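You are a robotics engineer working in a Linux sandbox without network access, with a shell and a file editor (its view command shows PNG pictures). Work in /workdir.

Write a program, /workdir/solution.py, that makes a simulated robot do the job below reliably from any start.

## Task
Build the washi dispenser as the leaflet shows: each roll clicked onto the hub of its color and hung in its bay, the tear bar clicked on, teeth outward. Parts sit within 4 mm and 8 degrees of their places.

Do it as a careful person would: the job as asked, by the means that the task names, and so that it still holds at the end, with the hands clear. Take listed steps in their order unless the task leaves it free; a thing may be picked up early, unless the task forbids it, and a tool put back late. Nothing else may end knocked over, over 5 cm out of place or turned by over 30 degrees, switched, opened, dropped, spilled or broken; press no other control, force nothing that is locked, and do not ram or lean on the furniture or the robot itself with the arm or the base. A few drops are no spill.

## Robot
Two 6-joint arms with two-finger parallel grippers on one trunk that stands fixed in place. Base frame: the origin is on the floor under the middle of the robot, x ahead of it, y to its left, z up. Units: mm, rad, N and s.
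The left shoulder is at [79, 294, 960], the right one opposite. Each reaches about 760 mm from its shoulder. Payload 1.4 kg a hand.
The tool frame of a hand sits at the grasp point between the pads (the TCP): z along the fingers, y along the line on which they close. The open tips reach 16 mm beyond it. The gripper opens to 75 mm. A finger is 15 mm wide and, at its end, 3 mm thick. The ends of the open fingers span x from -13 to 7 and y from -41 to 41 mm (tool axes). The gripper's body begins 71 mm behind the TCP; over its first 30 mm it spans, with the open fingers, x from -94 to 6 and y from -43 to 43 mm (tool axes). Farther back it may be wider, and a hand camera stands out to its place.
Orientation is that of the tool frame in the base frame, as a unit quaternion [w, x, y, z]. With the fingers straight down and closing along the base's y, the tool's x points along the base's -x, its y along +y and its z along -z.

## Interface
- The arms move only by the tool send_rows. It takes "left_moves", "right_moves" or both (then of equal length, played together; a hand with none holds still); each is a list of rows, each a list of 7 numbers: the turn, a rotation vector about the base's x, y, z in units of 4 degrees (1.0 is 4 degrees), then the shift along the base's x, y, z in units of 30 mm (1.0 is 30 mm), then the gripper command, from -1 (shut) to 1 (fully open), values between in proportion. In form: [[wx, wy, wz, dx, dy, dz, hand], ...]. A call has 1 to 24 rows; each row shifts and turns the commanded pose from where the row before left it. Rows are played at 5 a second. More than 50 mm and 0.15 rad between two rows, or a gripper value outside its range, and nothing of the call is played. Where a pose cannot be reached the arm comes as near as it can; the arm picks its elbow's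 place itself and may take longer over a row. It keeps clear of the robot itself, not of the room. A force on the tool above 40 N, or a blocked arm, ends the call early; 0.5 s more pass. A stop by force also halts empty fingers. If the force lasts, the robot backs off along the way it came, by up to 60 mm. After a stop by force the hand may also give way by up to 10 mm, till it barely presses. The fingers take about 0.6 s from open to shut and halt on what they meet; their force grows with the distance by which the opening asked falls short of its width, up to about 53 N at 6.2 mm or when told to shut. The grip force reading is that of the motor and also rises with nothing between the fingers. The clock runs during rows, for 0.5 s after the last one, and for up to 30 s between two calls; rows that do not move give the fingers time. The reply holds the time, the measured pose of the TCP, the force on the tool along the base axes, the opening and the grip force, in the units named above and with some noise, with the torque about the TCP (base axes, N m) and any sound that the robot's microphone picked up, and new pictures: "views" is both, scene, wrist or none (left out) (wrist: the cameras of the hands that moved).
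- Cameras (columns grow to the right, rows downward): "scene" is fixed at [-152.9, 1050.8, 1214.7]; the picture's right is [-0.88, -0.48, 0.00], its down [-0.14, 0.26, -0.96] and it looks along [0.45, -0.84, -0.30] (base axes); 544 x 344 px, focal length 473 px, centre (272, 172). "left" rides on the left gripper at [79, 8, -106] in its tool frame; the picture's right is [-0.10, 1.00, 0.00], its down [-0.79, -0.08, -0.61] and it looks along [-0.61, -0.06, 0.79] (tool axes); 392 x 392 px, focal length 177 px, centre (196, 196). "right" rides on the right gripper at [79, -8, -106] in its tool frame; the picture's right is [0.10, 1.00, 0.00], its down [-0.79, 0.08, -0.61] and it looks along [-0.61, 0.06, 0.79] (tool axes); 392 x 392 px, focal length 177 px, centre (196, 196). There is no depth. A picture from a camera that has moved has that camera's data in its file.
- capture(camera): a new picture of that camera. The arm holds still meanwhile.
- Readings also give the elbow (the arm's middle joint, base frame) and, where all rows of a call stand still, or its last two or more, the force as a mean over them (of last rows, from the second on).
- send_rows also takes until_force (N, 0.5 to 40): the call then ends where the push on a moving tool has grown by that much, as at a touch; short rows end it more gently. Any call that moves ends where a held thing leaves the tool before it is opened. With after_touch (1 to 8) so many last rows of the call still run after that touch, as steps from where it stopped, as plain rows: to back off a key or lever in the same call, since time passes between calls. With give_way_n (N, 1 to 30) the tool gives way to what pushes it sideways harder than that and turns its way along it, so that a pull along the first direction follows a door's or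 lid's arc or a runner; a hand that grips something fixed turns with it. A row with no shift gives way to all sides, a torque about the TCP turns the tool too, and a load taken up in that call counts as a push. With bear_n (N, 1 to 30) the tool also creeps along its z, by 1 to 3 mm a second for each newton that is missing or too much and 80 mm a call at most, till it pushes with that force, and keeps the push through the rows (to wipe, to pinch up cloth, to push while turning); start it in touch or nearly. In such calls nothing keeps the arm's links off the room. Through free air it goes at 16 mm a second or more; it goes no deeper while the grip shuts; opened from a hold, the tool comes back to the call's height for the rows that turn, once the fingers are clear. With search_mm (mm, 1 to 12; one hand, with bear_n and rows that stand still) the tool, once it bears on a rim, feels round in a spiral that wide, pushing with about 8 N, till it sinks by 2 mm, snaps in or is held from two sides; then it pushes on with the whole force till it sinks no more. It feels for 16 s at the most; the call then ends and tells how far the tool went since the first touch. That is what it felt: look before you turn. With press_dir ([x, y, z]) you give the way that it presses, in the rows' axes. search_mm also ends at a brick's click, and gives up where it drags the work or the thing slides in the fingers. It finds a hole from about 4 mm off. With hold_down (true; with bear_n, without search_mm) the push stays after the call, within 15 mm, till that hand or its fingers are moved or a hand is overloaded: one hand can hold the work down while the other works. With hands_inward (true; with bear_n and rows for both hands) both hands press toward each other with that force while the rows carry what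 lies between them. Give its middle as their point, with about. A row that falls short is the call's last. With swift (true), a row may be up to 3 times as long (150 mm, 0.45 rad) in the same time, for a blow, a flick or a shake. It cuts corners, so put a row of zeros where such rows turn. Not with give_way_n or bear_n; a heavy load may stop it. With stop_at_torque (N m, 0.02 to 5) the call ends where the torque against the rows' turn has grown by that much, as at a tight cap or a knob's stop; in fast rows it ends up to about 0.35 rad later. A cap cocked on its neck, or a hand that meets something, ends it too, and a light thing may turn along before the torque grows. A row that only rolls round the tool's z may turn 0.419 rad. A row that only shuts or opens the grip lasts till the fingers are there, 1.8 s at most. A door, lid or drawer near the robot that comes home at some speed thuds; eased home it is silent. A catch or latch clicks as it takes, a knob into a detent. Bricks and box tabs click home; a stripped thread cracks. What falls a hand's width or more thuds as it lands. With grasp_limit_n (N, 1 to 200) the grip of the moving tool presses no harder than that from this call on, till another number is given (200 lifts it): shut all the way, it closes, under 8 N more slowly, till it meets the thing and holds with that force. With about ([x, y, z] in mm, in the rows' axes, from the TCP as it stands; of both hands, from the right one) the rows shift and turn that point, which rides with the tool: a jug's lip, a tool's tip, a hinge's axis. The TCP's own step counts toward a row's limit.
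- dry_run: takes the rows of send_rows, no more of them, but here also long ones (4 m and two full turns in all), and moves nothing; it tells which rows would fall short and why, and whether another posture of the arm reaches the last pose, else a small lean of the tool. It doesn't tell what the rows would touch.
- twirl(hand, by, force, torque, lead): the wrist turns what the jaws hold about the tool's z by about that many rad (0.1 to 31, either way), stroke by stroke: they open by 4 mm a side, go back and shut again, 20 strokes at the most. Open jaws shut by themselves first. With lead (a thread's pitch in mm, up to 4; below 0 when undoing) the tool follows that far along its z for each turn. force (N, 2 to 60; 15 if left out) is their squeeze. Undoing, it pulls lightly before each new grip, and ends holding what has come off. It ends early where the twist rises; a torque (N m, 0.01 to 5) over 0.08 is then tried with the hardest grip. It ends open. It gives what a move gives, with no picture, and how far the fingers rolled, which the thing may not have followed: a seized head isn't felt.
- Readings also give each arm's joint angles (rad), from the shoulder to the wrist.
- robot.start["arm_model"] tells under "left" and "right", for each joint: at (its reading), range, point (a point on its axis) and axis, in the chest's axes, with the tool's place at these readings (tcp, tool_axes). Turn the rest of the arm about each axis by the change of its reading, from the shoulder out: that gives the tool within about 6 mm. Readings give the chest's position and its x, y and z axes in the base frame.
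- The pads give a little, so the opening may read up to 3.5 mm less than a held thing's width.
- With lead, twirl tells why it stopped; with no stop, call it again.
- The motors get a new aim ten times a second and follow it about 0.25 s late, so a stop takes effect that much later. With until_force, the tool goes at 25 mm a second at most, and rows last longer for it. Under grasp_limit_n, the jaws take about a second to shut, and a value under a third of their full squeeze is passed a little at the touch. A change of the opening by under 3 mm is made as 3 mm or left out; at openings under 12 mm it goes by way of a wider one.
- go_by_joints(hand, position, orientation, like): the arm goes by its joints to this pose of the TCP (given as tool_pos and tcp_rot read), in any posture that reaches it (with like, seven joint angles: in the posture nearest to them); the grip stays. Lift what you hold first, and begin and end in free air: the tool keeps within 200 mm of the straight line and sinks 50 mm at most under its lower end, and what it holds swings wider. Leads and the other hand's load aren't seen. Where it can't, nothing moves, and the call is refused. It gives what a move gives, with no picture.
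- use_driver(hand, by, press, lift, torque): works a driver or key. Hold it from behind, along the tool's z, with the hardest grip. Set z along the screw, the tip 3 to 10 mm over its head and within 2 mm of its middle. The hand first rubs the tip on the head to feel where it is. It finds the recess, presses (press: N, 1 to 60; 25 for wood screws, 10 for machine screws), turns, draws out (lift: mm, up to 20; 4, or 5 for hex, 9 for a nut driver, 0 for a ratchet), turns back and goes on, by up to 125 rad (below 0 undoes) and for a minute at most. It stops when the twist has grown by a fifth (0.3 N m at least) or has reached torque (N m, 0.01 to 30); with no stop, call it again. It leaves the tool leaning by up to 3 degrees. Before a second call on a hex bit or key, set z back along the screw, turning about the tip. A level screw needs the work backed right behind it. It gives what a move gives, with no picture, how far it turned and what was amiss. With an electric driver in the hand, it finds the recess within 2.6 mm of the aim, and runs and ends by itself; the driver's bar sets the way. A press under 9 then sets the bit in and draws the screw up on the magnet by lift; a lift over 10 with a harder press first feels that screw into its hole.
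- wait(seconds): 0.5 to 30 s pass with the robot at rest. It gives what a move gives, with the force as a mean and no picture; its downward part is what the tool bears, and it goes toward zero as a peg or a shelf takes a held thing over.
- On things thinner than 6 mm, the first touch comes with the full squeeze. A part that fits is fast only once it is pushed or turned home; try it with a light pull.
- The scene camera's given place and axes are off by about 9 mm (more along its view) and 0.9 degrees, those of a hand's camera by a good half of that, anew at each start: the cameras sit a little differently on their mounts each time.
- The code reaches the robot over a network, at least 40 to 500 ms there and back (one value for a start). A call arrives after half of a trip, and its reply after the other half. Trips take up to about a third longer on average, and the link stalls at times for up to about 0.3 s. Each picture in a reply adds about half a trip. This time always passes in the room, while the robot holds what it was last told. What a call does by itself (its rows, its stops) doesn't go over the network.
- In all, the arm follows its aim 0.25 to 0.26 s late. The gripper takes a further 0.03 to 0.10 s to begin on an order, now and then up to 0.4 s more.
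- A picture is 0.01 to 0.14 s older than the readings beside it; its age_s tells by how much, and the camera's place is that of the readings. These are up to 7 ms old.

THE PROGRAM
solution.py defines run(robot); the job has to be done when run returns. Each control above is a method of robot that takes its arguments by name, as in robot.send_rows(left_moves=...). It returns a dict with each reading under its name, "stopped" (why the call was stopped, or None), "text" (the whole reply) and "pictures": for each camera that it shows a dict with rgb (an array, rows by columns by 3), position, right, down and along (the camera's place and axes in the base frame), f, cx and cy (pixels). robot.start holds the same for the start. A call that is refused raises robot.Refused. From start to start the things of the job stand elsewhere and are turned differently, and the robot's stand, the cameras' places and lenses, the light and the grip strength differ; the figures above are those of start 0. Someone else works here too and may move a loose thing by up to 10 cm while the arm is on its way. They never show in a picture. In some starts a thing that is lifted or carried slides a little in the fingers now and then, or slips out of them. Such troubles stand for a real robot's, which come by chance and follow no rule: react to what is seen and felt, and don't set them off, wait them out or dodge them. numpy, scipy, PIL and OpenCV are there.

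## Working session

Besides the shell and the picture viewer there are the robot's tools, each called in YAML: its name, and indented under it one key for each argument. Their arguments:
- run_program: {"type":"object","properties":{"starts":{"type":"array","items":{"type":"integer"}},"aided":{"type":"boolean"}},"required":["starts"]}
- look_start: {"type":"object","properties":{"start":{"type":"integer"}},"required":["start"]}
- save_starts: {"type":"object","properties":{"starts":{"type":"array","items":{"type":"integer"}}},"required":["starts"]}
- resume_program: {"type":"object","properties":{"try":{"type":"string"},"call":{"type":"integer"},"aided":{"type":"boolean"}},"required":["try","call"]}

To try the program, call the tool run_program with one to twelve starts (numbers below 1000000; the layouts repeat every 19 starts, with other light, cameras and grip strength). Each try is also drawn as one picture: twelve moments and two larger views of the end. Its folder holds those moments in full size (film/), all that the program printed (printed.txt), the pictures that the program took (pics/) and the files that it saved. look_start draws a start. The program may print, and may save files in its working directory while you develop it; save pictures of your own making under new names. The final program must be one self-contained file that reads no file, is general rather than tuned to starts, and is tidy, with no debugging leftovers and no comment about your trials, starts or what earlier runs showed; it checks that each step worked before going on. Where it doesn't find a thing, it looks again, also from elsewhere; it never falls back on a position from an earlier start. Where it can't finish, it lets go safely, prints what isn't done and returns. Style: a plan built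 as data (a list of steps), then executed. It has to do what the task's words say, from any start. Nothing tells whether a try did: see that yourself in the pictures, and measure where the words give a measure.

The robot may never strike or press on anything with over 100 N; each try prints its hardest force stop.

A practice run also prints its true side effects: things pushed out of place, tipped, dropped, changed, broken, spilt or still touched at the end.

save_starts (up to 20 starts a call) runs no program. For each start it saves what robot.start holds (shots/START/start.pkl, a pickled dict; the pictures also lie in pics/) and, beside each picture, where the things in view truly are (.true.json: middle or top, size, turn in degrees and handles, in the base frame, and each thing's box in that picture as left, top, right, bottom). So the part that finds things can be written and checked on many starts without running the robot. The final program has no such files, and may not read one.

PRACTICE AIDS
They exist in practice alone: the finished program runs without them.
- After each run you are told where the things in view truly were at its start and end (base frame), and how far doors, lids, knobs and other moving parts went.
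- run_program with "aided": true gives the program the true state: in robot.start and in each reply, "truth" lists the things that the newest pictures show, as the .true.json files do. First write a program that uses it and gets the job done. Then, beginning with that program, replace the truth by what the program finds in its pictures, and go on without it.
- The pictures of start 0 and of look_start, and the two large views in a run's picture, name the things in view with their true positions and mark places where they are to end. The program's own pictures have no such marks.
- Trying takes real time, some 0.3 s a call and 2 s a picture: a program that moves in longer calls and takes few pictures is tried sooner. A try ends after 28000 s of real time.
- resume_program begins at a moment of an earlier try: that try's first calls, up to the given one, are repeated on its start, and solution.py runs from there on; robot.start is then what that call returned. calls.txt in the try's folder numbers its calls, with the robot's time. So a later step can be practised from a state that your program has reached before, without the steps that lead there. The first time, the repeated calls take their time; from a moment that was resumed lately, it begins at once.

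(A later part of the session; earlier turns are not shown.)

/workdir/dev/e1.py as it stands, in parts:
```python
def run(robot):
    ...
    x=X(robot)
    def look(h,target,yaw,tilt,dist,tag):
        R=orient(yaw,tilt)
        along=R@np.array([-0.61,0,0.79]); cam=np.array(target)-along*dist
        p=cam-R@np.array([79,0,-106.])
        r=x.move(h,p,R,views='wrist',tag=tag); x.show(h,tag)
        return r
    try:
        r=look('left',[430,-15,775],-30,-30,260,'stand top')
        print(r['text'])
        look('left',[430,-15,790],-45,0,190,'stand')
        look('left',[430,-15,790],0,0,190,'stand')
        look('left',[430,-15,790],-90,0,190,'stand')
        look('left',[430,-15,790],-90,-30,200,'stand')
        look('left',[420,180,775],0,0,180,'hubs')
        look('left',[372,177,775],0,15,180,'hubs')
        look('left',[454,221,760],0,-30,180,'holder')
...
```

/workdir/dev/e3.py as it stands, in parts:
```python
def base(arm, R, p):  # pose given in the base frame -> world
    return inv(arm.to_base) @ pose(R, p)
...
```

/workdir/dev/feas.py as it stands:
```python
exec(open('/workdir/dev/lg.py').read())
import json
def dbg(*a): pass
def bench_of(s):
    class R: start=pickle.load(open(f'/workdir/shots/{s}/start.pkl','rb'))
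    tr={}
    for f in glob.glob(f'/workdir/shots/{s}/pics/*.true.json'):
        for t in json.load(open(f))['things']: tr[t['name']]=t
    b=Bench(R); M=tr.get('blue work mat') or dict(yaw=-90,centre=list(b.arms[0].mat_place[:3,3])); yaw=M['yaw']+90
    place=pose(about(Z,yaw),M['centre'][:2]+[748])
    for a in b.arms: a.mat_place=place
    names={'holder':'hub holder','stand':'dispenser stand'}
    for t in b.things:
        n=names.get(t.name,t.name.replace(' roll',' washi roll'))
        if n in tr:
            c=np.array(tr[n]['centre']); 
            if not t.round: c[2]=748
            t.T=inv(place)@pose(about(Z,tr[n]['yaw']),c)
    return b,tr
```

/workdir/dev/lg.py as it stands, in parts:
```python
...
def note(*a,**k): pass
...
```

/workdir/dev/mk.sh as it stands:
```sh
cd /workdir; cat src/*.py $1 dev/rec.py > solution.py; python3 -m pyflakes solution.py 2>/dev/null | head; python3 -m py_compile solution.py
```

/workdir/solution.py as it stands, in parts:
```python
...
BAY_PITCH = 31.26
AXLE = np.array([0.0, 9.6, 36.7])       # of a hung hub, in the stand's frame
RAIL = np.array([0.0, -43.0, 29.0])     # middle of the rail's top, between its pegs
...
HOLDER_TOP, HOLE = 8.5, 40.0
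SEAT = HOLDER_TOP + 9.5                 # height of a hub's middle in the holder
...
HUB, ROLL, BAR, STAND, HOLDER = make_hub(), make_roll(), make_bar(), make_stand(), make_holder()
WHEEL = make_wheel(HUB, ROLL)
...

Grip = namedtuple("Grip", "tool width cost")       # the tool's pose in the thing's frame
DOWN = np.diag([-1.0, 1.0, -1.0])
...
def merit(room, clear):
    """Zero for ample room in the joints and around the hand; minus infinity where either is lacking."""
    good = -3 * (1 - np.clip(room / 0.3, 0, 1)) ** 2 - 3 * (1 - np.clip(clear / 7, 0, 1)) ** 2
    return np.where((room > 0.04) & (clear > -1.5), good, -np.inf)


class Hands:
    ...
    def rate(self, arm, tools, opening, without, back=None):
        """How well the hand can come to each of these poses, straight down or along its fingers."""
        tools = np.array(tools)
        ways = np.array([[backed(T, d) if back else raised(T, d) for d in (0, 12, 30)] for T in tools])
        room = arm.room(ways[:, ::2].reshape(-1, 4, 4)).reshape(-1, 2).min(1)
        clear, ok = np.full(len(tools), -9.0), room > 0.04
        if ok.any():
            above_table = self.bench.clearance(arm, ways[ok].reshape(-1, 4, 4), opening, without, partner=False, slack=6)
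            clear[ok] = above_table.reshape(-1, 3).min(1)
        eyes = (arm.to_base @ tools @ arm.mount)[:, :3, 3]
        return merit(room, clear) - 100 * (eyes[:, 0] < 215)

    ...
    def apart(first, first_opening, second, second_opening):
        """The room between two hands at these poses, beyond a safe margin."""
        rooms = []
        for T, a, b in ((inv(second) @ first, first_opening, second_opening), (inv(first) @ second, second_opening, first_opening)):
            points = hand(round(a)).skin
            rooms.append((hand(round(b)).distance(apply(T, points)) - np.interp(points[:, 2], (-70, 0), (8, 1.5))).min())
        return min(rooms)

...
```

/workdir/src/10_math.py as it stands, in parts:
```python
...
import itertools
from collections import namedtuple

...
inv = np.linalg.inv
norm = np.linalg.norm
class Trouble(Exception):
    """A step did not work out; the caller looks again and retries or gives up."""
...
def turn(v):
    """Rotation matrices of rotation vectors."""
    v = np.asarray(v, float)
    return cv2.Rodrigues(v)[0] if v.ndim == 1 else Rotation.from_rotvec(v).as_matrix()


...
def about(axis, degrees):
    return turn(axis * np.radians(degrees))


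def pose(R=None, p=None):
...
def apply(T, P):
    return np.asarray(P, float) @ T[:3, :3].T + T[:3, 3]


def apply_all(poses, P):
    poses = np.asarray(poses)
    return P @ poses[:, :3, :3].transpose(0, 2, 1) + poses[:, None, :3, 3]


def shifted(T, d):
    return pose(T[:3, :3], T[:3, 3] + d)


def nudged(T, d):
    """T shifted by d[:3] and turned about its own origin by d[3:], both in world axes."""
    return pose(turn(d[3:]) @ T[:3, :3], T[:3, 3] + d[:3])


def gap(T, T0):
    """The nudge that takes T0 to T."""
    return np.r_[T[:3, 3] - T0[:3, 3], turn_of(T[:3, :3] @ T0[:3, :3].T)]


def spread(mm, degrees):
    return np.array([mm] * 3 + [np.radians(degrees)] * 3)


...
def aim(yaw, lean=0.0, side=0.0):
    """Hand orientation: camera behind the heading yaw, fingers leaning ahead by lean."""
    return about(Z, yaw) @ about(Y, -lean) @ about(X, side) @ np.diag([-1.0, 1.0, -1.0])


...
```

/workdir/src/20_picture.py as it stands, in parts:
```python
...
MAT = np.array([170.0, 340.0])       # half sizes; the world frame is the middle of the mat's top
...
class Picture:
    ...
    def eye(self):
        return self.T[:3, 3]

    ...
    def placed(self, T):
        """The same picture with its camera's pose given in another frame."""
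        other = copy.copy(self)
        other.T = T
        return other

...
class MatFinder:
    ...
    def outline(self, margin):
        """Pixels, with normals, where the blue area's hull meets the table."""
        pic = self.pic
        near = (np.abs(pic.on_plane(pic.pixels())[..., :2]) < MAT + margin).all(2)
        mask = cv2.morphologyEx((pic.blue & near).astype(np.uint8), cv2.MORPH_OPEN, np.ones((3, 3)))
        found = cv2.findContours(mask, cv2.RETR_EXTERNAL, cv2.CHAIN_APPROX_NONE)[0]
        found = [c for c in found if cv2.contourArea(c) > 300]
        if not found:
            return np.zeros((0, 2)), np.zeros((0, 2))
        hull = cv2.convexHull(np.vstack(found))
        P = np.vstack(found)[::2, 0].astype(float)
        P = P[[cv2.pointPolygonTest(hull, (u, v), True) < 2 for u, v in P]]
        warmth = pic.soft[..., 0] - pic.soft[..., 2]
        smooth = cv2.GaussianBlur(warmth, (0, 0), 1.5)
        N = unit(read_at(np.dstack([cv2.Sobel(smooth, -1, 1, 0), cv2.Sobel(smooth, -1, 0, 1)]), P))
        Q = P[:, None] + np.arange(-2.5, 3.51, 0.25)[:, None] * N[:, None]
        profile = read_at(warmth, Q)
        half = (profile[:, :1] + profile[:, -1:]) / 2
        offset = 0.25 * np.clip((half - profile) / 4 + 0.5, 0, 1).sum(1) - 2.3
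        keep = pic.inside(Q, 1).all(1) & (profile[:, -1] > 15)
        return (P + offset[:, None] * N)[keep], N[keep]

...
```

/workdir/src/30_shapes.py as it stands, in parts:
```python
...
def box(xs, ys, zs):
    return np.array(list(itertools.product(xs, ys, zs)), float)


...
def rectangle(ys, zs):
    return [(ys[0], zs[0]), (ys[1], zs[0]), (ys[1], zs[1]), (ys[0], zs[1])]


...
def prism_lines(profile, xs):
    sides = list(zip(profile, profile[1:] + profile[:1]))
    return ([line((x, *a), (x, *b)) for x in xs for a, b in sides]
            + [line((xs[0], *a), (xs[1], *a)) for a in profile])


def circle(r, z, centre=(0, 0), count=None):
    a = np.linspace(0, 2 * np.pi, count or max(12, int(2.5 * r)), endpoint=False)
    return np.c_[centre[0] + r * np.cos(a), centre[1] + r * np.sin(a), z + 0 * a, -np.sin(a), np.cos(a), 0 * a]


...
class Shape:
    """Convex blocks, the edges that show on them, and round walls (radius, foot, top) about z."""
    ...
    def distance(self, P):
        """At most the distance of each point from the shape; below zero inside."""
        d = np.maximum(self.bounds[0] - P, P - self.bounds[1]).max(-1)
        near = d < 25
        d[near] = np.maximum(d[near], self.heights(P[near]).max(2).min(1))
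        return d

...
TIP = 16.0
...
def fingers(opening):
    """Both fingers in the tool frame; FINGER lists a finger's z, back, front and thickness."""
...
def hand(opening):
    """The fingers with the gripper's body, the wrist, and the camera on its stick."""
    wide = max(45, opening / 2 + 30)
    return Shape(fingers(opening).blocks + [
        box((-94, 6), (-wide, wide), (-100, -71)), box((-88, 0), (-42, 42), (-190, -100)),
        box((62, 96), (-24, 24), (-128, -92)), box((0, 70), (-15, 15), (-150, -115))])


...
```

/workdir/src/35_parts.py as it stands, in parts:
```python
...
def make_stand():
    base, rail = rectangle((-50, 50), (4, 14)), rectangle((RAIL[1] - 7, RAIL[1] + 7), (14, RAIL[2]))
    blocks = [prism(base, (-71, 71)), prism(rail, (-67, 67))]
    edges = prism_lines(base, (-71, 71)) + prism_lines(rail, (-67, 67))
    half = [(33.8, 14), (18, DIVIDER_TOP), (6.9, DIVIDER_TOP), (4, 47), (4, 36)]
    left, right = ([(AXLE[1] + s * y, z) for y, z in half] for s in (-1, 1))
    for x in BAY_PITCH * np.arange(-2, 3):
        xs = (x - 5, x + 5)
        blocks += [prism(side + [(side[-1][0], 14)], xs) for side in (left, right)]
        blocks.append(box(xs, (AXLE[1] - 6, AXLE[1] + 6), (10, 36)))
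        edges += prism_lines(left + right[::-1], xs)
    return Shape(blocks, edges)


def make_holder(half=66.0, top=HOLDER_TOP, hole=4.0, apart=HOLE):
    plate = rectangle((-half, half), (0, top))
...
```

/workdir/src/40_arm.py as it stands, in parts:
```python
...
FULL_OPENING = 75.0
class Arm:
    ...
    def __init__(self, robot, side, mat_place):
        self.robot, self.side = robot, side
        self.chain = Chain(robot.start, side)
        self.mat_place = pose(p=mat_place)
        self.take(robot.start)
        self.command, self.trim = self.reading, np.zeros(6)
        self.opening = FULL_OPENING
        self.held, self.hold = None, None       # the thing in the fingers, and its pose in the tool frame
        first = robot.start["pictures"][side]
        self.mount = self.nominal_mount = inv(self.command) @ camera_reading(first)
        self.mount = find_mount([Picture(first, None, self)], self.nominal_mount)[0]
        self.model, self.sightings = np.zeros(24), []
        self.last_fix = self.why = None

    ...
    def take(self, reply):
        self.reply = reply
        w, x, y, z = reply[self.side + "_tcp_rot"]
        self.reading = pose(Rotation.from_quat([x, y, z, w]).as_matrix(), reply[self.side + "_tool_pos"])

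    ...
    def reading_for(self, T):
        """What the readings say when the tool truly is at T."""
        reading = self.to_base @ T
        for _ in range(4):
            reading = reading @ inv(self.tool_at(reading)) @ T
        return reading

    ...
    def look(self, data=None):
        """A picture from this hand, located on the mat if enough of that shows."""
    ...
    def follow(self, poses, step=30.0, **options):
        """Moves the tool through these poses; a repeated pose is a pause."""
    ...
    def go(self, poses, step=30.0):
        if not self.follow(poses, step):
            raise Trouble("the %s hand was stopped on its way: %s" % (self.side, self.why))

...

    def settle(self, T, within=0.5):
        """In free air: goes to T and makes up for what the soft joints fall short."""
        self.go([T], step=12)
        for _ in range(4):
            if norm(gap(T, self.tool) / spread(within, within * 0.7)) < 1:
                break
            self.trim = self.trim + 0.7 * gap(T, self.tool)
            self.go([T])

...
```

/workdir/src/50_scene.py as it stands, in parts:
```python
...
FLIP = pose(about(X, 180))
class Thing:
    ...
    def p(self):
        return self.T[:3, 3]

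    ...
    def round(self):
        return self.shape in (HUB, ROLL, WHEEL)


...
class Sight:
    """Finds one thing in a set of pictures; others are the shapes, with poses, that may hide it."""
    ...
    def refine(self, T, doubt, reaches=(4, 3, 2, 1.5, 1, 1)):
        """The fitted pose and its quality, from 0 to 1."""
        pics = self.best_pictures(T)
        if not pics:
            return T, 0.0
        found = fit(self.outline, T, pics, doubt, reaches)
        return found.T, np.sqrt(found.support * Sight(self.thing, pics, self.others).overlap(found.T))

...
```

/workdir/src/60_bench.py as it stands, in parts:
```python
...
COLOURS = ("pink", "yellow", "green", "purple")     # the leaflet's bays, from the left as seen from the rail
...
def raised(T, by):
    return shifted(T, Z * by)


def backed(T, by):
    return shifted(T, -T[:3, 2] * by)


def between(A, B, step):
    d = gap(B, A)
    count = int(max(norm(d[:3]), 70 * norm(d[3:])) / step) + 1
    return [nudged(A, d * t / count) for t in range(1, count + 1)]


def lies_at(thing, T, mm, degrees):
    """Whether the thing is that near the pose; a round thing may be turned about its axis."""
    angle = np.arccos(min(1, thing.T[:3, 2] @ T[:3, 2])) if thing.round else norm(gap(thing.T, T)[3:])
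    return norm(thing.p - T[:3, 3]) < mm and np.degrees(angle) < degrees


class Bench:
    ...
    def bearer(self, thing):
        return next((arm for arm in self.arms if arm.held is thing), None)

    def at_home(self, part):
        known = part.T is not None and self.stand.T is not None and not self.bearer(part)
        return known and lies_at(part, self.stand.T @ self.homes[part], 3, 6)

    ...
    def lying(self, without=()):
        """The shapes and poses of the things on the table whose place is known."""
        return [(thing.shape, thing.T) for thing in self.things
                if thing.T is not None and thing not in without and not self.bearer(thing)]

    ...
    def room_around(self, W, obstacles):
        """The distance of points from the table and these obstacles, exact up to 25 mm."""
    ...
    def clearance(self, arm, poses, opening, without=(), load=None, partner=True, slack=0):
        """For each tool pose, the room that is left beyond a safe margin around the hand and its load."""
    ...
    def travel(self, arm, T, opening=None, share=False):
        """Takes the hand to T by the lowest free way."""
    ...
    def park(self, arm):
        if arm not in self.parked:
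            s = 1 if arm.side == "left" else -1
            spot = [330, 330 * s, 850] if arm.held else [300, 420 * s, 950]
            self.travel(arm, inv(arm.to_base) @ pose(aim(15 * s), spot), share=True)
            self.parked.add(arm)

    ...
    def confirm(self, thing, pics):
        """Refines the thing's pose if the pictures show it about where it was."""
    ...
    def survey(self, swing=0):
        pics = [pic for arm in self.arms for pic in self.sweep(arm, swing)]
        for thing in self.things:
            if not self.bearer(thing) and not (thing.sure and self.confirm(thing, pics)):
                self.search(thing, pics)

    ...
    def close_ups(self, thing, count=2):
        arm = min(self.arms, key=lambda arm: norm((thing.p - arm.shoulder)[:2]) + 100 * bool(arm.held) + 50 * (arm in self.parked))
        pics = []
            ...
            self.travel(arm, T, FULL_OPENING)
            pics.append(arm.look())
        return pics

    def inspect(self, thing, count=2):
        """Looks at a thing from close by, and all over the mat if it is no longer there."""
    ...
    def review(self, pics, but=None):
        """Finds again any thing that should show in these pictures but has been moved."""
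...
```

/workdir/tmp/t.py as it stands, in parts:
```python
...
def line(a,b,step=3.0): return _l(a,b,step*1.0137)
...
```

```bash
cd /workdir; cat > src/65_grips.py <<'E'


# ---------------------------------------------------------------- grips

# tool: the hand's pose in the thing's frame; hold: the thing's pose in the hand once the fingers have closed
Grip = namedtuple("Grip", "tool hold width opening cost")
SPINS = np.array([pose(about(Z, a)) for a in range(0, 360, 15)])
LEANS = (-10, 0, 10, 20, 30, 37)
UNFIT = -50         # any merit below this rules an option out


def grip_at(R, point, width, cost, skew=0):
    """The pads at a point, 5 mm behind the tips. A skew grip turns the thing into line as it closes."""
    square, tool = (pose(S, np.asarray(point, float) - S @ [-1.0, 0, TIP - 5]) for S in (R, about(Z, skew) @ R))
    return Grip(tool, inv(square), width, min(FULL_OPENING, width + 17 + 0.9 * abs(skew)), cost)


def turned(grip, T):
    return grip._replace(tool=T @ grip.tool, hold=grip.hold @ inv(T))


def spun(thing, grips):
    return [turned(grip, spin) for grip in grips for spin in SPINS] if thing.round else grips


def tip_drop(lean):
    """How far the tips' lowest corner lies under the pads."""
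    return 5 * np.cos(np.radians(lean)) + 7 * abs(np.sin(np.radians(lean)))


def rim_grips(width, lowest):
    return [grip_at(aim(0, lean), Z * (lowest + tip_drop(lean)), width, ((lean - 8) / 18) ** 2) for lean in LEANS]


def face_grips(width, radius, cost):
    """By both faces, with the tips at this radius."""
    return [grip_at(R @ aim(0), R @ Z * (radius + 5), width, cost) for R in (about(X, 90), about(X, -90))]


def bar_grips(skews):
    return [grip_at(aim(yaw, lean), (x, -1.6, 1.3 + tip_drop(lean)), 17.2,
                    ((lean - 5) / 18) ** 2 + (x / 30) ** 2 + abs(skew) / 4, skew)
            for x in (-50, -25, 0, 25, 50) for lean in (*LEANS, 44) for yaw in (0, 180) for skew in skews]


def stand_grips():
    """By the rail, or by the horn of a divider."""
    rail = [(yaw, RAIL + [x, 0, -5], 14.0) for yaw in (0, 180) for x in (-30, 0, 30)]
    horns = [(yaw, np.array([x, AXLE[1] + y, DIVIDER_TOP - 6]), 10.0)
             for yaw in (90, -90) for x in BAY_PITCH * np.arange(-2, 3) for y in (-12.5, 12.5)]
    return [grip_at(aim(yaw, lean), point, width, (lean / 30) ** 2 + norm(point) / 60)
            for yaw, point, width in rail + horns for lean in (0, 15, 30, 42)]


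FROM_ABOVE = {HUB: rim_grips(28.2, -5), ROLL: rim_grips(44, -5.3), WHEEL: rim_grips(44, -5.3), BAR: bar_grips([0])}
OTHERWISE = {HUB: [turned(grip, FLIP) for grip in rim_grips(37, 2)] + face_grips(19, 9, 0),
             ROLL: face_grips(15, 13, 0),
             WHEEL: [turned(grip, FLIP) for grip in rim_grips(44, -5.3)] + face_grips(19, 10, 0) + face_grips(18, 14, 3),
             BAR: bar_grips([-45, -30, -15, 15, 30, 45])}


def merit(room, clear=9):
    """Zero for ample room in the joints and around the hand; minus infinity where either is lacking."""
    good = -3 * (1 - np.clip(room / 0.3, 0, 1)) ** 2 - 3 * (1 - np.clip(clear / 7, 0, 1)) ** 2
    return np.where((room > 0.04) & (clear > -1.5), good, -np.inf)


def apart(first, first_opening, second, second_opening):
    """The room between two hands at these poses, beyond a safe margin."""
    rooms = []
    for T, a, b in ((inv(second) @ first, first_opening, second_opening), (inv(first) @ second, second_opening, first_opening)):
        points = hand(round(a)).skin
        rooms.append((hand(round(b)).distance(apply(T, points)) - np.interp(points[:, 2], (-70, 0), (8, 1.5))).min())
    return min(rooms)


class Planner:
    """Chooses grips, goals and places; moves nothing."""

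    def __init__(self, bench):
        self.bench = bench
        self.chance, self.variety = np.random.default_rng(0), 0      # after a failure, other choices get a turn

    def rate(self, arm, tools, opening, without, along_fingers=False):
        """How well the hand can come to each of these poses, straight down or along its fingers."""
        tools = np.array(tools)
        ways = np.array([[backed(T, d) if along_fingers else raised(T, d) for d in (0, 12, 40)] for T in tools])
        room = arm.room(ways[:, ::2].reshape(-1, 4, 4)).reshape(-1, 2).min(1)
        clear, ok = np.full(len(tools), -9.0), room > 0.04
        if ok.any():
            clear[ok] = self.bench.clearance(arm, ways[ok].reshape(-1, 4, 4), opening, without,
                                             partner=False, slack=6).reshape(-1, 3).min(1)
        eyes = (arm.to_base @ tools @ arm.mount)[:, :3, 3]
        return merit(room, clear) - 100 * (eyes[:, 0] < 215)

    def best_goal(self, arm, thing, hold, width, goals, onto=None):
        """The best of the thing's goal poses for this hold, the earlier ones preferred, and its merit."""
        poses = (np.array(goals)[:, None] @ (SPINS if thing.round else SPINS[:1])).reshape(-1, 4, 4)
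        rating = self.rate(arm, poses @ inv(hold), width + 8, (thing, onto))
        rating -= np.repeat(np.arange(len(goals)), len(poses) // len(goals)) * 0.25
        return poses[rating.argmax()], rating.max()

    def ready_grips(self, thing, goals, onto):
        """For each arm, the grips by which it can take the thing to a goal."""
        grips = FROM_ABOVE[thing.shape] + (OTHERWISE[thing.shape] if thing.round else [])
        rated = {arm: [g._replace(cost=g.cost - self.best_goal(arm, thing, g.hold, g.width, goals, onto)[1]) for g in grips]
                 for arm in self.bench.arms}
        limit = min(-UNFIT, 2.2 + min(g.cost for some in rated.values() for g in some))
        dbg('ready', thing.name, [(arm.side, [round(float(g.cost), 1) for g in some if g.cost < limit][:8]) for arm, some in rated.items()])
        return {arm: [g for g in some if g.cost < limit] for arm, some in rated.items()}

    def choose(self, thing, offers):
        """The arm and grip that best suit the thing where it lies."""
        options, without = [(UNFIT, None, None)], [] if thing is self.bench.stand else [thing]
        for arm, grips in offers.items():
            grips = spun(thing, grips)
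            for opening in {grip.opening for grip in grips}:
                some = [grip for grip in grips if grip.opening == opening]
                rating = self.rate(arm, [thing.T @ grip.tool for grip in some], opening, without, along_fingers=True)
                rating += self.variety * self.chance.random(len(some))
                options += [(r - grip.cost, arm, grip) for r, grip in zip(rating, some)]
        for rating, arm, grip in sorted(options, key=lambda option: -option[0]):
            closed = thing.T @ grip.tool @ grip.hold
            if np.allclose(closed, thing.T) if arm else True:
                break
            if self.bench.room_around(apply(closed, thing.shape.skin), self.bench.lying([thing])).min() > 3:
                break
        dbg('choose', thing.name, round(rating, 2), arm and (arm.side, round(grip.cost, 1), grip.width, grip.opening, grip.tool[:3, 2], grip.tool[:3, 3]))
        return arm, grip

    def resting_place(self, arm, takers):
        """A free place on the mat where this hand can set its load upright and one of the takers can pick it up."""
        thing, bench = arm.held, self.bench
        floor = -thing.shape.bounds[0, 2]
        spots = [pose(about(Z, yaw), p) for p in box(range(-140, 121, 20), range(-240, 241, 20), (floor,))
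                 for yaw in ([0] if thing.round else range(0, 360, 15))]
        outline = circle(22, 8 - floor)[::4, :3] if thing.round else line((-75, -2, 8), (75, -2, 8), 12)[:, :3]
        free = bench.room_around(apply_all(spots, outline), bench.lying()).min(1)
        spots, free = np.array(spots)[free > 14], free[free > 14]
        spins = SPINS[::2] if thing.round else SPINS[:1]

        def reach(who, tools):
            room = who.room((spots[:, None, None] @ spins[:, None] @ np.array(tools)).reshape(-1, 4, 4))
            return merit(room.reshape(len(spots), -1, len(tools)).max(1))

        onward = np.full(len(spots), -np.inf)
        for taker, grips in takers.items():
            grips = sorted(grips, key=lambda grip: grip.cost)[:8]
            if grips and len(spots):
                onward = np.maximum(onward, (reach(taker, [g.tool for g in grips]) - [g.cost for g in grips]).max(1))
        if not np.isfinite(onward).any():
            return None
        rating = onward + reach(arm, [inv(arm.hold)])[:, 0] + free / 8 - norm(spots[:, :2, 3] - arm.tool[:2, 3], axis=1) / 500
        best = UNFIT, None
        for i in np.argsort(-rating)[:25]:
            if rating[i] > best[0]:
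                goal, own = self.best_goal(arm, thing, arm.hold, arm.width, [spots[i]])
                theirs = max(self.rate(taker, [spots[i] @ g.tool for g in spun(thing, grips[:8])], grips[0].opening, (), True).max()
                             for taker, grips in takers.items() if grips)
                best = max(best, (rating[i] + own + theirs, goal), key=lambda option: option[0])
        dbg('rest', thing.name, round(best[0], 2), best[1] is not None and best[1][:3, 3])
        return best[1]

    def meeting_place(self, giver, grips):
        """Where the load is best held out to the other hand, and which of the grips that one takes."""
        bench, taker, first = self.bench, self.bench.other(giver), inv(giver.hold)
        grips, width = spun(giver.held, grips), giver.width
        room = [min([apart(first, width, backed(g.tool, d), g.opening) for d in (0, 15, 35)]
                    + [apart(backed(first, d), width + 10, g.tool, g.width) for d in (0, 15, 35)]) for g in grips]
        grips = [grip._replace(cost=grip.cost + 2 * max(0, 1 - r / 4)) for grip, r in zip(grips, room) if r > 0]
        places = self.chance.uniform((-130, -160, 55), (90, 160, 150), (6000, 3))
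        turns = Rotation.from_quat(self.chance.normal(size=(40000, 4))).as_matrix()
        options = []
        for grip in sorted(grips, key=lambda grip: grip.cost)[:24]:
            pointing = np.maximum((turns @ first[:3, 2])[:, 2], (turns @ grip.tool[:3, 2])[:, 2])
            some = turns[pointing < -0.3][:len(places)]
            poses = np.tile(np.eye(4), (len(some), 1, 1))
            poses[:, :3, :3], poses[:, :3, 3] = some, places[:len(some)]
            poses = poses[giver.room(poses @ first) > 0.1] if len(poses) else poses
            if len(poses):
                room = np.min([giver.room(poses @ first), giver.room(poses @ backed(first, 45)),
                               taker.room(poses @ grip.tool), taker.room(poses @ backed(grip.tool, 50))], 0)
                rating = merit(room) - poses[:, 2, 3] / 60 - grip.cost
                options += [(rating[i], poses[i], grip) for i in np.argsort(-rating)[:60] if rating[i] > UNFIT]
        for rating, T, grip in sorted(options, key=lambda option: -option[0]):
            ways = ((giver, [T @ first], width + 10, (giver.held, giver.hold)),
                    (taker, [T @ grip.tool, T @ backed(grip.tool, 50)], grip.opening, None))
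            if all(bench.clearance(arm, poses, opening, load=load, partner=False).min() > 10
                   and (arm.to_base @ poses[-1] @ arm.mount)[0, 3] > 215 for arm, poses, opening, load in ways):
                dbg('pass', len(grips), len(options), round(rating, 2), T[:3, 3], 'axis', T[:3, 2], 'giver', (T @ first)[:3, 2], 'taker', (T @ grip.tool)[:3, 2])
                return T, grip
        return None, None

    def stand_room(self, places):
        """For each place of the stand, the least room in the joints for hanging the wheels and fitting the bar."""
        bench = self.bench
        hanger = max(bench.arms, key=lambda arm: norm(arm.shoulder - bench.holder.p))

        def room(arms, home, tools):
            poses = (places[:, None] @ home @ np.array(tools)).reshape(-1, 4, 4)
            return np.max([arm.room(poses).reshape(len(places), -1).max(1) for arm in arms], 0)

        upright = [g.tool for g in spun(bench.hubs[COLOURS[0]], face_grips(19, 10, 0)) if g.tool[0, 2] > 0.95]
        central = [g.tool for g in FROM_ABOVE[BAR] if g.cost < 1.5]
        return np.min([room([hanger], home, upright) if part.round else room(bench.arms, home, central)
                       for part, home in bench.homes.items() if not bench.at_home(part) or not part.round], 0)

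    def better_stand_place(self, arm, grip):
        """The nearest place within good reach to which this grip can slide the stand without touching anything."""
        bench, now = self.bench, self.bench.stand.T
        moves = box(range(-180, 181, 15), range(-180, 181, 15), (-40, -20, 0, 20, 40))
        places = np.array([nudged(now, np.array([x, y, 0, 0, 0, np.radians(a)])) for x, y, a in moves])
        room = np.minimum(self.stand_room(places), 0.25)
        rating = 1000 * room - norm(moves, axis=1)
        rating[(room < self.stand_room(now[None])[0] + 0.05) | (arm.room(places @ grip.tool) < 0.1)] = -np.inf
        outline = np.vstack(prism_lines(rectangle((-50, 50), (6, 12)), (-71, 71)))[::3, :3]
        others = bench.lying([bench.stand, *filter(bench.at_home, bench.homes)])
        least = min(8, bench.room_around(apply(now, outline), others).min() - 0.5)
        for i in np.argsort(-rating)[:np.isfinite(rating).sum()]:
            way = between(now, places[i], 10)
            W = apply_all(way, outline)
            if (np.abs(W[-1, :, :2]) < MAT).all() and bench.room_around(W, others).min() > least:
                if bench.clearance(arm, np.array(way) @ grip.tool, grip.opening, [bench.stand, *bench.homes], partner=False).min() > 3:
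                    dbg('stand to', moves[i], room[i])
                    return places[i]
        return None
E
cat > src/70_hands.py <<'E'


# ---------------------------------------------------------------- taking, passing and putting things

IN_THE_PADS = np.array([2, 0.3, 2, 0.015, 0.08, 0.015])     # doubt of a hold, in the tool's axes


def squared(hold, meant):
    """A hold as the flat pads leave it: free to differ from the one meant only within their plane."""
    return nudged(meant, gap(hold, meant) * [1, 0, 1, 0, 1, 0])


class Hands:
    def __init__(self, bench):
        self.bench, self.planner = bench, Planner(bench)

    def grasp(self, arm, thing, grip):
        """Closes the fingers on a thing that lies still."""
        bench = self.bench
        bench.travel(arm, backed(thing.T @ grip.tool, 40), grip.opening)
        if not bench.confirm(thing, [arm.look()]):
            raise Trouble("the %s is not where it was" % thing.name)
        tool = thing.T @ grip.tool
        arm.settle(backed(tool, 22), 0.7)
        arm.go([tool, tool], step=8)
        if norm(gap(arm.tool, tool)[:3]) > 4:
            raise Trouble("something is in the way of the fingers")
        arm.settle(tool, 1.1, tries=2)
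        dbg('at grip', gap(arm.tool, tool) / spread(1, 1), arm.force)
        self.close(arm, thing, grip)

    def close(self, arm, thing, grip):
        arm.grip(0, rest=5)
        dbg('closed', arm.width, grip.width, arm.reply[arm.side + '_grip_force'], arm.force)
        if not -4.5 < arm.width - grip.width < 2.5:
            arm.grip(grip.opening)
            raise Trouble("the fingers did not close on the " + thing.name)

    def take(self, arm, thing, grip):
        self.grasp(arm, thing, grip)
        arm.held, arm.hold = thing, squared(inv(arm.tool) @ thing.T @ grip.tool @ grip.hold, grip.hold)
        arm.go([raised(arm.tool, 16)], step=8)
        self.feel(arm, arm.look())

    def feel(self, arm, pic):
        """Measures how the load sits in the fingers; tells whether it has slid."""
        thing, was = arm.held, arm.hold
        if arm.width < 6:
            raise Trouble("the %s has slipped out" % thing.name)
        others = [(shape, inv(pic.tool) @ T) for shape, T in self.bench.lying()]
        sight = Sight(thing, [pic.placed(pic.mount)], others)
        hold, quality = sight.refine(was, IN_THE_PADS)
        if quality < 0.6 or norm(gap(hold, was) / spread(1.5, 3)) > 1:
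            starts = [nudged(was, np.array([x, 0, z, 0, a, 0])) for x in (-7, 0, 7) for z in (-3, 4, 11) for a in (-0.3, 0, 0.3)]
            hold, quality = max([(hold, quality + 0.02)] + [sight.refine(T, 2 * IN_THE_PADS) for T in starts], key=lambda found: found[1])
        dbg('feel', thing.name, hold[:3, 3], gap(hold, was) / spread(1, 1), round(quality, 2), arm.width)
        note('feel', hold=hold, shape=thing.name)
        if quality < 0.4:
            raise Trouble("the %s does not show in the fingers" % thing.name)
        arm.hold = hold
        return norm(gap(hold, was) / spread(1.5, 3)) > 1

    def release(self, arm, by=10):
        arm.held.T = arm.tool @ arm.hold
        arm.held = None
        arm.grip(min(FULL_OPENING, arm.width + by))
        arm.go([backed(arm.tool, 35)], step=12)

    def set_down(self, arm, takers):
        """Puts the load where one of the takers can get it; tells whether there was such a place."""
        thing, goal = arm.held, self.planner.resting_place(arm, takers)
        if goal is None:
            return False
        self.bench.travel(arm, raised(goal, 20) @ inv(arm.hold))
        pic = arm.look()
        self.bench.review([pic])
        if not self.feel(arm, pic):
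            T = goal @ inv(arm.hold)
            arm.settle(raised(T, 12), 1.5)
            self.lower(arm, T, 12, 1)
            self.release(arm, 13)
            self.bench.inspect(thing)
        return True

    def hand_over(self, giver, grips):
        """The other hand takes the load by one of these grips; tells whether there was a way to."""
        bench, taker, thing = self.bench, self.bench.other(giver), giver.held
        T, grip = self.planner.meeting_place(giver, grips)
        if grip is None:
            return False
        bench.travel(giver, T @ inv(giver.hold))
        if self.feel(giver, giver.look()):
            return True
        bench.travel(taker, backed(giver.tool @ giver.hold @ grip.tool, 45), grip.opening, share=True)
        seen = giver.tool @ giver.hold
        for back in (22, 0):
            pic = taker.look()
            others = bench.lying() + [(fingers(round(giver.width)), giver.tool)]
            seen, quality = Sight(thing, [pic], others).refine(seen, spread(1.5 if pic.located else 3, 1.5))
            dbg('offered', pic.located, gap(seen, giver.tool @ giver.hold) / spread(1, 1), round(quality, 2))
            if quality < 0.4:
                raise Trouble("the %s does not show between the fingers" % thing.name)
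            taker.settle(backed(seen @ grip.tool, back), 0.8)
        self.close(taker, thing, grip)
        giver.held, taker.held, taker.hold = None, thing, squared(inv(taker.tool) @ seen, grip.hold)
        giver.grip(giver.width + 11)
        giver.go([backed(giver.tool, 45)], step=12)
        bench.park(giver)
        self.feel(taker, taker.look())
        return True

    def bring(self, thing, base, places):
        """Gets the thing into a hand, and a hold, by which it can go to one of these places on the base."""
        bench, planner, onto = self.bench, self.planner, base if base.round else None
        for _ in range(7):
            goals = [base.T @ place for place in places]
            ready = planner.ready_grips(thing, goals, onto)
            if not any(ready.values()):
                raise Trouble("the place for the %s is out of reach" % thing.name)
            if not bench.bearer(thing):
                grips = FROM_ABOVE[thing.shape] + OTHERWISE[thing.shape]
                detours = {arm: [g._replace(cost=5 + 0.3 * g.cost + 2 * (not ready[bench.other(arm)] and thing.round)) for g in grips]
                           for arm in ready}
                arm, grip = planner.choose(thing, {arm: ready[arm] + detours[arm] for arm in ready})
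                if arm is None:
                    raise Trouble("no hand can get at the " + thing.name)
                self.take(arm, thing, grip)
            arm = bench.bearer(thing)
            other = bench.other(arm)
            like = [g for g in ready[arm] if norm(gap(inv(arm.hold), g.tool)[:3]) < 14 or thing.round]
            if any(arm.hold[:3, 2] @ g.hold[:3, 2] > 0.97 for g in like) and planner.best_goal(
                    arm, thing, arm.hold, arm.width, goals, onto)[1] > UNFIT:
                return arm
            upright = FROM_ABOVE[thing.shape]
            if not (self.set_down(arm, ready) or thing.round and self.hand_over(arm, ready[other])
                    or self.set_down(arm, {other: upright}) or thing.round and self.hand_over(arm, upright)):
                raise Trouble("the %s cannot be got into a better hold" % thing.name)
        raise Trouble("the %s cannot be got into the right hold" % thing.name)

    def align(self, arm, base, places, high, low):
        """Holds the load just above one of the places on the base; returns the tool's pose at that place."""
        bench, thing, place = self.bench, arm.held, None
        for _ in range(7):
            fresh = place is None
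            if fresh:
                goal, rating = self.planner.best_goal(arm, thing, arm.hold, arm.width, [base.T @ p for p in places],
                                                      base if base.round else None)
                if rating < UNFIT:
                    raise Trouble("the %s has slid too far in the fingers" % thing.name)
                place = inv(base.T) @ goal
                dbg('goal', thing.name, round(rating, 2), place[:3, 3], 'tool z', (goal @ inv(arm.hold))[:3, 2])
                bench.travel(arm, raised(goal, high) @ inv(arm.hold))
            pic = arm.look()
            slid = self.feel(arm, pic)
            if (fresh or not base.round) and not bench.confirm(base, [pic]):
                raise Trouble("the %s is not where it was" % base.name)
            T = base.T @ place @ inv(arm.hold)
            miss = gap(arm.tool @ arm.hold, raised(base.T @ place, low))
            dbg('above', pic.located, miss / spread(1, 1))
            if slid:
                place = None
            elif not fresh and norm(miss / [1, 1, 3, 0.03, 0.03, 0.012]) < 1:
                return T
            else:
                arm.settle(raised(T, low))
        if place is None:
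            raise Trouble("the %s keeps sliding in the fingers" % thing.name)
        return T

    def lower(self, arm, T, height, beyond):
        """Goes down to T in short moves, and wriggles where the load catches."""
        for level in np.linspace(height, -beyond, int(np.ceil((height + beyond) / 5)) + 1)[1:]:
            arm.go([raised(T, level)] * 2, step=5)
            dbg('lower', round(level), gap(arm.tool, T) / spread(1, 1), arm.force)
            for radius in (1.5, 2.5, 3.5, None):
                if arm.tool[2, 3] - T[2, 3] < max(level, 0) + 3.3:
                    break
                if radius is None:
                    arm.go([raised(T, height)], step=6)
                    raise Trouble("the %s does not go in" % arm.held.name)
                arm.go([shifted(T, p) for p in circle(radius, level - 1)[:, :3]] + [raised(T, level)] * 2)
                dbg('wriggle', radius, gap(arm.tool, T) / spread(1, 1), arm.force)

    def press(self, arm, T):
        """Pushes the load down, harder and harder, till it is heard to snap home."""
        for depth in range(6, 31, 3):
            heard = arm.snapped
            if not arm.follow([raised(T, -depth)] * 3, step=5) or heard:
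                break
            dbg('press', depth, gap(arm.tool, T) / spread(1, 1), arm.force)
        arm.go([T], step=6)
        if not arm.snapped:
            raise Trouble("the %s did not click home" % arm.held.name)

    def recover(self):
        """After trouble: notes what has slipped out, and gets the hands clear of the work."""
        for arm in sorted(self.bench.arms, key=lambda arm: bool(arm.held)):
            arm.grip(arm.opening, rest=2)
            if arm.held and arm.width < 6:
                arm.held.T, arm.held.sure = arm.tool @ arm.hold, False
                arm.held.T[2, 3], arm.held = 15, None
            if not arm.held and arm.opening == 0:
                arm.grip(min(FULL_OPENING, arm.width + 10))
            if arm not in self.bench.parked:
                arm.follow([raised(arm.tool, 30) if arm.held else backed(arm.tool, 40)], step=10)
E
cat > src/80_job.py <<'E'


# ---------------------------------------------------------------- the job

SEATS = [pose(p=p) for p in box((-HOLE, HOLE), (-HOLE, HOLE), (SEAT,))]
GOOD_REACH = 0.12       # rad left in every joint
TRIES = 7

Step = namedtuple("Step", "text work done arguments")


class Job:
    def __init__(self, robot):
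        self.bench = Bench(robot)
        self.hands = Hands(self.bench)
        self.surveys, self.bar_clicked, self.checked = 0, False, False

    def find_parts(self):
        self.surveys += 1
        self.bench.survey((0, 25, -25)[(self.surveys - 1) % 3])
        if not self.parts_found():
            raise Trouble("not found: " + ", ".join(thing.name for thing in self.bench.things if thing.T is None))

    def parts_found(self):
        return all(thing.T is not None for thing in self.bench.things)

    def look_for(self, thing):
        """Makes sure where a thing is, with no other thing left in a hand."""
        for arm in self.bench.arms:
            if arm.held and arm.held is not thing:
                self.put_aside(arm)
        if not self.bench.bearer(thing):
            self.bench.inspect(thing)

    def put_aside(self, arm):
        upright = FROM_ABOVE[arm.held.shape]
        for _ in range(4):
            if arm.held and not self.hands.set_down(arm, {taker: upright for taker in self.bench.arms}):
                self.hands.hand_over(arm, upright)
                arm = self.bench.other(arm)

    # ---- the stand

    def draw_stand_near(self):
        """Slides the stand closer if the work on it would be at the end of the arms' reach."""
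        bench, planner, stand = self.bench, self.hands.planner, self.bench.stand
        for _ in range(2):
            if not stand.sure:
                bench.inspect(stand)
            dbg('stand room', planner.stand_room(stand.T[None]))
            if planner.stand_room(stand.T[None])[0] > GOOD_REACH or any(arm.held for arm in bench.arms):
                return
            bench.inspect(stand)
            arm, grip = planner.choose(stand, {arm: stand_grips() for arm in bench.arms})
            place = planner.better_stand_place(arm, grip) if arm else None
            if place is None:
                return
            self.hands.grasp(arm, stand, grip)
            hold = inv(stand.T) @ arm.tool
            stand.sure = False
            arm.go([T @ hold for T in between(stand.T, place, 7) + [place]])
            bench.place(stand, place)
            arm.grip(grip.opening)
            arm.go([backed(arm.tool, 40)], step=12)
            bench.inspect(stand)

    # ---- hubs and rolls

    def elbow_room(self, p, colour):
        """The distance from a point to the nearest hub or roll of another colour."""
        return min(norm(p - thing.p) for thing in self.bench.things if thing.round and thing.colour != colour)

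    def hub_seated(self, colour):
        hub, holder = self.bench.hubs[colour], self.bench.holder
        return hub.shape is WHEEL or (hub.sure and not self.bench.bearer(hub) and self.elbow_room(hub.p, colour) > 42
                                      and any(lies_at(hub, holder.T @ seat, 3, 4) for seat in SEATS))

    def seat_hub(self, colour):
        bench, hands, hub, holder = self.bench, self.hands, self.bench.hubs[colour], self.bench.holder
        self.draw_stand_near()
        if not holder.sure:
            bench.inspect(holder)
        self.look_for(hub)
        if self.hub_seated(colour):
            return
        middle = (bench.arms[0].shoulder + holder.p) / 2
        room = [self.elbow_room(apply(holder.T, seat[:3, 3]), colour) for seat in SEATS]
        ranks = [norm((holder.T @ seat)[:3, 3] - middle) / 4 - min(r, 65) for seat, r in zip(SEATS, room)]
        seats = [SEATS[i] for i in np.argsort(ranks) if room[i] > 44]
        if not seats:
            raise Trouble("no hole of the holder is free")
        arm = hands.bring(hub, holder, seats)
        hands.lower(arm, hands.align(arm, holder, seats, 16, 9), 9, 2.5)
        hands.release(arm, 13)
        bench.inspect(hub)
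        if not self.hub_seated(colour):
            raise Trouble("the %s does not stand in the holder" % hub.name)

    def roll_clicked(self, colour):
        return self.bench.hubs[colour].shape is WHEEL

    def click_roll(self, colour):
        bench, hands, hub, roll = self.bench, self.hands, self.bench.hubs[colour], self.bench.rolls[colour]
        self.draw_stand_near()
        self.look_for(roll)
        arm = hands.bring(roll, hub, [np.eye(4)])
        T = hands.align(arm, hub, [np.eye(4)], 45, 26)
        arm.snapped = False
        hands.lower(arm, T, 26, 2)
        hands.press(arm, T)
        bench.things.remove(roll)
        hub.name, hub.shape, arm.held = colour + " roll on its hub", WHEEL, hub
        arm.go([raised(T, 20)], step=6)
        hands.feel(arm, arm.look())

    def wheel_hung(self, colour):
        return self.bench.at_home(self.bench.hubs[colour])

    def hang_wheel(self, colour):
        bench, hands, wheel, stand = self.bench, self.hands, self.bench.hubs[colour], self.bench.stand
        self.draw_stand_near()
        self.look_for(wheel)
        if self.wheel_hung(colour):
            return
        places = [raised(bench.homes[wheel], up) for up in (4, 6, 8, 10)]
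        arm = hands.bring(wheel, stand, places)
        hands.lower(arm, hands.align(arm, stand, places, 42, 35), 35, 0)
        hands.release(arm, 9)
        wheel.T = stand.T @ bench.homes[wheel]
        pics = bench.close_ups(stand)
        if not (bench.confirm(stand, pics) and bench.confirm(wheel, pics) and self.wheel_hung(colour)):
            bench.inspect(wheel)
        if not self.wheel_hung(colour):
            raise Trouble("the %s does not hang in its bay" % wheel.name)

    # ---- the tear bar

    def bar_fitted(self):
        return self.bar_clicked and self.bench.at_home(self.bench.bar)

    def fit_bar(self):
        bench, hands, bar, stand = self.bench, self.hands, self.bench.bar, self.bench.stand
        self.draw_stand_near()
        self.look_for(bar)
        if self.bar_fitted():
            return
        arm = hands.bring(bar, stand, [bench.homes[bar]])
        T = hands.align(arm, stand, [bench.homes[bar]], 17, 11)
        arm.snapped = False
        hands.lower(arm, T, 11, 2)
        hands.press(arm, T)
        self.bar_clicked = True
        hands.release(arm)
        bar.T = stand.T @ bench.homes[bar]

    # ---- the end

    def check_all(self):
        bench = self.bench
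        pics = bench.inspect(bench.stand)
        for part in bench.homes:
            if not bench.confirm(part, pics):
                bench.inspect(part)
            dbg('final', part.name, apply(inv(bench.stand.T), part.p) - bench.homes[part][:3, 3], bench.at_home(part))
        self.checked = all(map(bench.at_home, bench.homes))

    def all_checked(self):
        return self.checked

    def finish(self):
        """Lets go of whatever is still held, and takes both hands away."""
        for arm in self.bench.arms:
            for action in (self.put_aside, self.let_go):
                if arm.held:
                    self.attempt(action, arm)
        for arm in sorted(self.bench.arms, key=lambda arm: arm in self.bench.parked):
            self.attempt(self.bench.park, arm)

    def let_go(self, arm):
        lowest = apply(arm.tool @ arm.hold, arm.held.shape.corners)[:, 2].min()
        arm.follow([raised(arm.tool, -lowest)], step=5, until_force=8)
        self.hands.release(arm)

    def attempt(self, action, *arguments):
        try:
            action(*arguments)
        except (Trouble, self.bench.arms[0].robot.Refused) as trouble:
            print("Trouble:", trouble)
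            dbg('TROUBLE', trouble)
            self.hands.recover()


def make_plan():
    plan = [Step("find the parts", Job.find_parts, Job.parts_found, ())]
    for colour in COLOURS:
        plan += [Step("stand the %s hub in the holder" % colour, Job.seat_hub, Job.hub_seated, (colour,)),
                 Step("click the %s roll onto its hub" % colour, Job.click_roll, Job.roll_clicked, (colour,)),
                 Step("hang the %s roll in its bay" % colour, Job.hang_wheel, Job.wheel_hung, (colour,))]
    return plan + [Step("click the tear bar on", Job.fit_bar, Job.bar_fitted, ()),
                   Step("check the dispenser", Job.check_all, Job.all_checked, ())]


def run(robot):
    """Always works on the first step of the plan that is not seen to be done."""
    job, plan, tries = Job(robot), make_plan(), Counter()
    while True:
        step = next((step for step in plan if not step.done(job, *step.arguments)), None)
        if step is None or tries[step] == TRIES:
            break
        dbg('STEP', step.text, job.bench.arms[0].reply['time_s'])
        job.hands.planner.variety = min(tries[step], 2)
        tries[step] += 1
        job.attempt(step.work, job, *step.arguments)
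    job.finish()
    if step is None:
        print("The dispenser is built.")
    else:
        print("Not done:", "; ".join(step.text for step in plan[plan.index(step):]))
E
python3 - <<'E'
def sub(f,a,b,n=1):
    s=open(f).read(); assert a in s,(f,a); open(f,'w').write(s.replace(a,b) if n==0 else s.replace(a,b,n))
f='/workdir/src/40_arm.py'
sub(f,"def settle(self, T, within=0.5):","def settle(self, T, within=0.5, tries=4):")
sub(f,"        for _ in range(4):\n            if norm(gap(T, self.tool)","        for _ in range(tries):\n            if norm(gap(T, self.tool)")
sub(f,"        self.take(robot.start)\n","        self.snapped = False        # set when a fit is heard to go home\n        self.take(robot.start)\n")
sub(f,"        self.reply = reply\n","        self.reply = reply\n        self.snapped |= any(sound in str(reply.get(\"heard\")) for sound in (\"snap\", \"click\"))\n")
sub('/workdir/src/10_math.py',"import namedtuple","import Counter, namedtuple")
E
echo > dev/none.py; sh dev/mk.sh dev/none.py
cat > tmp/f3.py <<'E'
exec(open('/workdir/dev/feas.py').read())
import time
def dbg(*a): print('   ',*a)
for s in map(int,sys.argv[1:]):
    b,tr=bench_of(s); p=Planner(b); t0=time.time(); r=p.stand_room(b.stand.T[None])[0]; print(s,'room %.2f'%r)
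    if r<GOOD_REACH:
        arm,g=p.choose(b.stand,{a:stand_grips() for a in b.arms}); T=p.better_stand_place(arm,g); print('   t',round(time.time()-t0,1))
E
python3 tmp/f3.py 0 1 2 3 4 5 6 7 8 9 10 11 12 13 14 15 16 17 18
```

```text
0 room -0.45
    choose stand -1.17 ('left', np.float64(1.1), 10.0, 27.0, array([ 0.  , -0.26, -0.97]), array([-0.  , 26.31, 56.37]))
    stand to [-30. -15.   0.] -0.3406615697335673
   t 1.1Traceback (most recent call last):
  File "/workdir/tmp/f3.py", line 5, in <module>
    b,tr=bench_of(s); p=Planner(b); t0=time.time(); r=p.stand_room(b.stand.T[None])[0]; print(s,'room %.2f'%r)
                                                      ~~~~~~~~~~~~^^^^^^^^^^^^^^^^^
  File "/workdir/src/65_grips.py", line 197, in stand_room
    hanger = max(bench.arms, key=lambda arm: norm(arm.shoulder - bench.holder.p))
  File "/workdir/src/65_grips.py", line 197, in <lambda>
    hanger = max(bench.arms, key=lambda arm: norm(arm.shoulder - bench.holder.p))
                                                                 ^^^^^^^^^^^^^^
  File "/workdir/src/50_scene.py", line 20, in p
    return self.T[:3, 3]
           ~~~~~~^^^^^^^
TypeError: 'NoneType' object is not subscriptable
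```

```bash
cd /workdir; python3 - <<'E'
f='/workdir/src/65_grips.py'
s=open(f).read()
i=s.index('    def better_stand_place')
s=s[:i]+'''    def better_stand_place(self, arm, grip):
        """A free place for the stand, near by, at which the work on it is within better reach."""
        bench, now = self.bench, self.bench.stand.T
        moves = box(range(-240, 241, 15), range(-240, 241, 15), range(-90, 91, 15))
        places = np.tile(now, (len(moves), 1, 1))
        places[:, :3, :3] = turn(Z * np.radians(moves[:, 2:])) @ now[:3, :3]
        places[:, :2, 3] += moves[:, :2]
        footprint = apply_all(places, box(np.linspace(-71, 71, 7), np.linspace(-50, 50, 5), (7,)))
        ok = (np.abs(footprint[..., :2]) < MAT).all((1, 2)) & (arm.room(places @ grip.tool) > 0.15)
        places, moves = places[ok], moves[ok]
        others = bench.lying([bench.stand, *filter(bench.at_home, bench.homes)])
        free = bench.room_around(footprint[ok], others).min(1)
        places, moves, free = places[free > 12], moves[free > 12], free[free > 12]
        if len(places):
            room = np.minimum(self.stand_room(places), 0.25)
            rating = 1000 * room + 6 * free - norm(moves, axis=1) / 2
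            for i in np.argsort(-rating)[:30]:
                if room[i] > min(self.stand_room(now[None])[0] + 0.2, GOOD_REACH) and self.rate(
                        arm, [places[i] @ grip.tool], grip.opening, [bench.stand, *bench.homes])[0] > UNFIT:
                    dbg('stand to', moves[i], room[i], free[i])
                    return places[i]
        return None
'''
s=s.replace("UNFIT = -50 ","GOOD_REACH = 0.12   # rad left in every joint\nUNFIT = -50 ")
open(f,'w').write(s)
f='/workdir/src/80_job.py'
s=open(f).read()
s=s.replace("GOOD_REACH = 0.12       # rad left in every joint\n","")
open(f,'w').write(s)
f='/workdir/dev/feas.py'
s=open(f).read()
s=s.replace("    return b,tr","    if b.holder.T is None: b.holder.T=pose(p=[40,205,0])\n    return b,tr")
open(f,'w').write(s)
E
python3 tmp/f3.py 0 1 2 3 4 5 6 7 8 9 10 11 12 13 14 15 16 17 18
```

```text
0 room -0.45
    choose stand -1.17 ('left', np.float64(1.1), 10.0, 27.0, array([ 0.  , -0.26, -0.97]), array([-0.  , 26.31, 56.37]))
    stand to [-60. -30. -90.] -0.06985810092958744 17.492466699216887
   t 0.2
1 room 0.02
    choose stand -1.13 ('right', np.float64(1.1), 10.0, 27.0, array([ 0.  , -0.26, -0.97]), array([-0.  , 26.31, 56.37]))
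    stand to [-15. -15.  15.] 0.25 25.0
   t 0.3
2 room -0.96
    choose stand -1.88 ('left', np.float64(1.9), 10.0, 27.0, array([ 0.  , -0.5 , -0.87]), array([-0.  , 28.87, 55.03]))
    stand to [-90.   0.  60.] 0.25 18.268768310546875
   t 0.2
3 room 0.64
4 room 0.70
5 room 0.54
6 room 0.86
7 room 0.18
8 room 0.16
9 room 0.76
10 room -0.95
    choose stand -1.2 ('left', np.float64(1.2), 10.0, 27.0, array([ 0.  ,  0.26, -0.97]), array([31.  , -6.31, 56.37]))
    stand to [-60. -45. -15.] 0.25 25.0
   t 0.2
11 room 0.12
12 room 0.79
13 room 0.77
14 room 0.72
15 room 0.55
16 room 0.53
17 room 0.99
18 room -0.37
    choose stand -0.92 ('left', np.float64(0.8), 10.0, 27.0, array([ 0.,  0., -1.]), array([-0. , -1.5, 57. ]))
    stand to [-45. -15. -30.] 0.25 25.0
   t 0.2
```

```bash
cd /workdir; python3 - <<'E'
f='/workdir/src/80_job.py'
s=open(f).read()
i=s.index('            self.hands.grasp(arm, stand, grip)'); j=s.index('    # ---- hubs and rolls')
s=s[:i]+'''            riders = list(filter(bench.at_home, bench.homes))
            hands.take(arm, stand, grip, riders)
            bench.travel(arm, raised(place, 14) @ inv(arm.hold))
            hands.feel(arm, arm.look())
            arm.settle(raised(place, 12) @ inv(arm.hold), 1.5)
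            hands.lower(arm, place @ inv(arm.hold), 12, 1)
            hands.release(arm, 12)
            stand.T, stand.sure = place, False
            for part in riders:
                part.T = place @ bench.homes[part]

'''+s[j:]
s=s.replace("bench, planner, stand = self.bench, self.hands.planner, self.bench.stand\n        for _ in range(2):","bench, hands, planner, stand = self.bench, self.hands, self.hands.planner, self.bench.stand\n        for moves_left in (2, 1, 0):")
s=s.replace("> GOOD_REACH or any(arm.held for arm in bench.arms):\n                return\n            bench.inspect(stand)\n","> GOOD_REACH or not moves_left or any(arm.held for arm in bench.arms):\n                return\n")
s=s.replace("Slides the stand closer","Sets the stand closer")
s=s.replace('''        upright = FROM_ABOVE[arm.held.shape]
''','''        if arm.held is self.bench.stand:
            return self.let_go(arm)
        upright = FROM_ABOVE[arm.held.shape]
''')
s=s.replace('''        for moves_left in (2, 1, 0):
''','''        for moves_left in (2, 1, 0):
            if bench.bearer(stand):
                self.let_go(bench.bearer(stand))
''')
s=s.replace('''        arm.follow([raised(arm.tool, -lowest)], step=5, until_force=8)
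''','''        arm.follow([raised(arm.tool, -lowest)], step=5, until_force=8)
        arm.held.sure = False
''')
open(f,'w').write(s)
f='/workdir/src/70_hands.py'
s=open(f).read()
s=s.replace('''    def take(self, arm, thing, grip):
        self.grasp(arm, thing, grip)
''','''    def take(self, arm, thing, grip, riders=()):
        self.grasp(arm, thing, grip)
        for part in riders:
            part.T = None
''')
open(f,'w').write(s)
f='/workdir/src/35_parts.py'
s=open(f).read()
s=s.replace("    return Shape(blocks, edges)\n\n\ndef make_holder","    return Shape(blocks + [box((-60, 60), (-40, 40), (0, 4))], edges)\n\n\ndef make_holder")
open(f,'w').write(s)
E
sh dev/mk.sh dev/none.py
```

```text
(no output)
```

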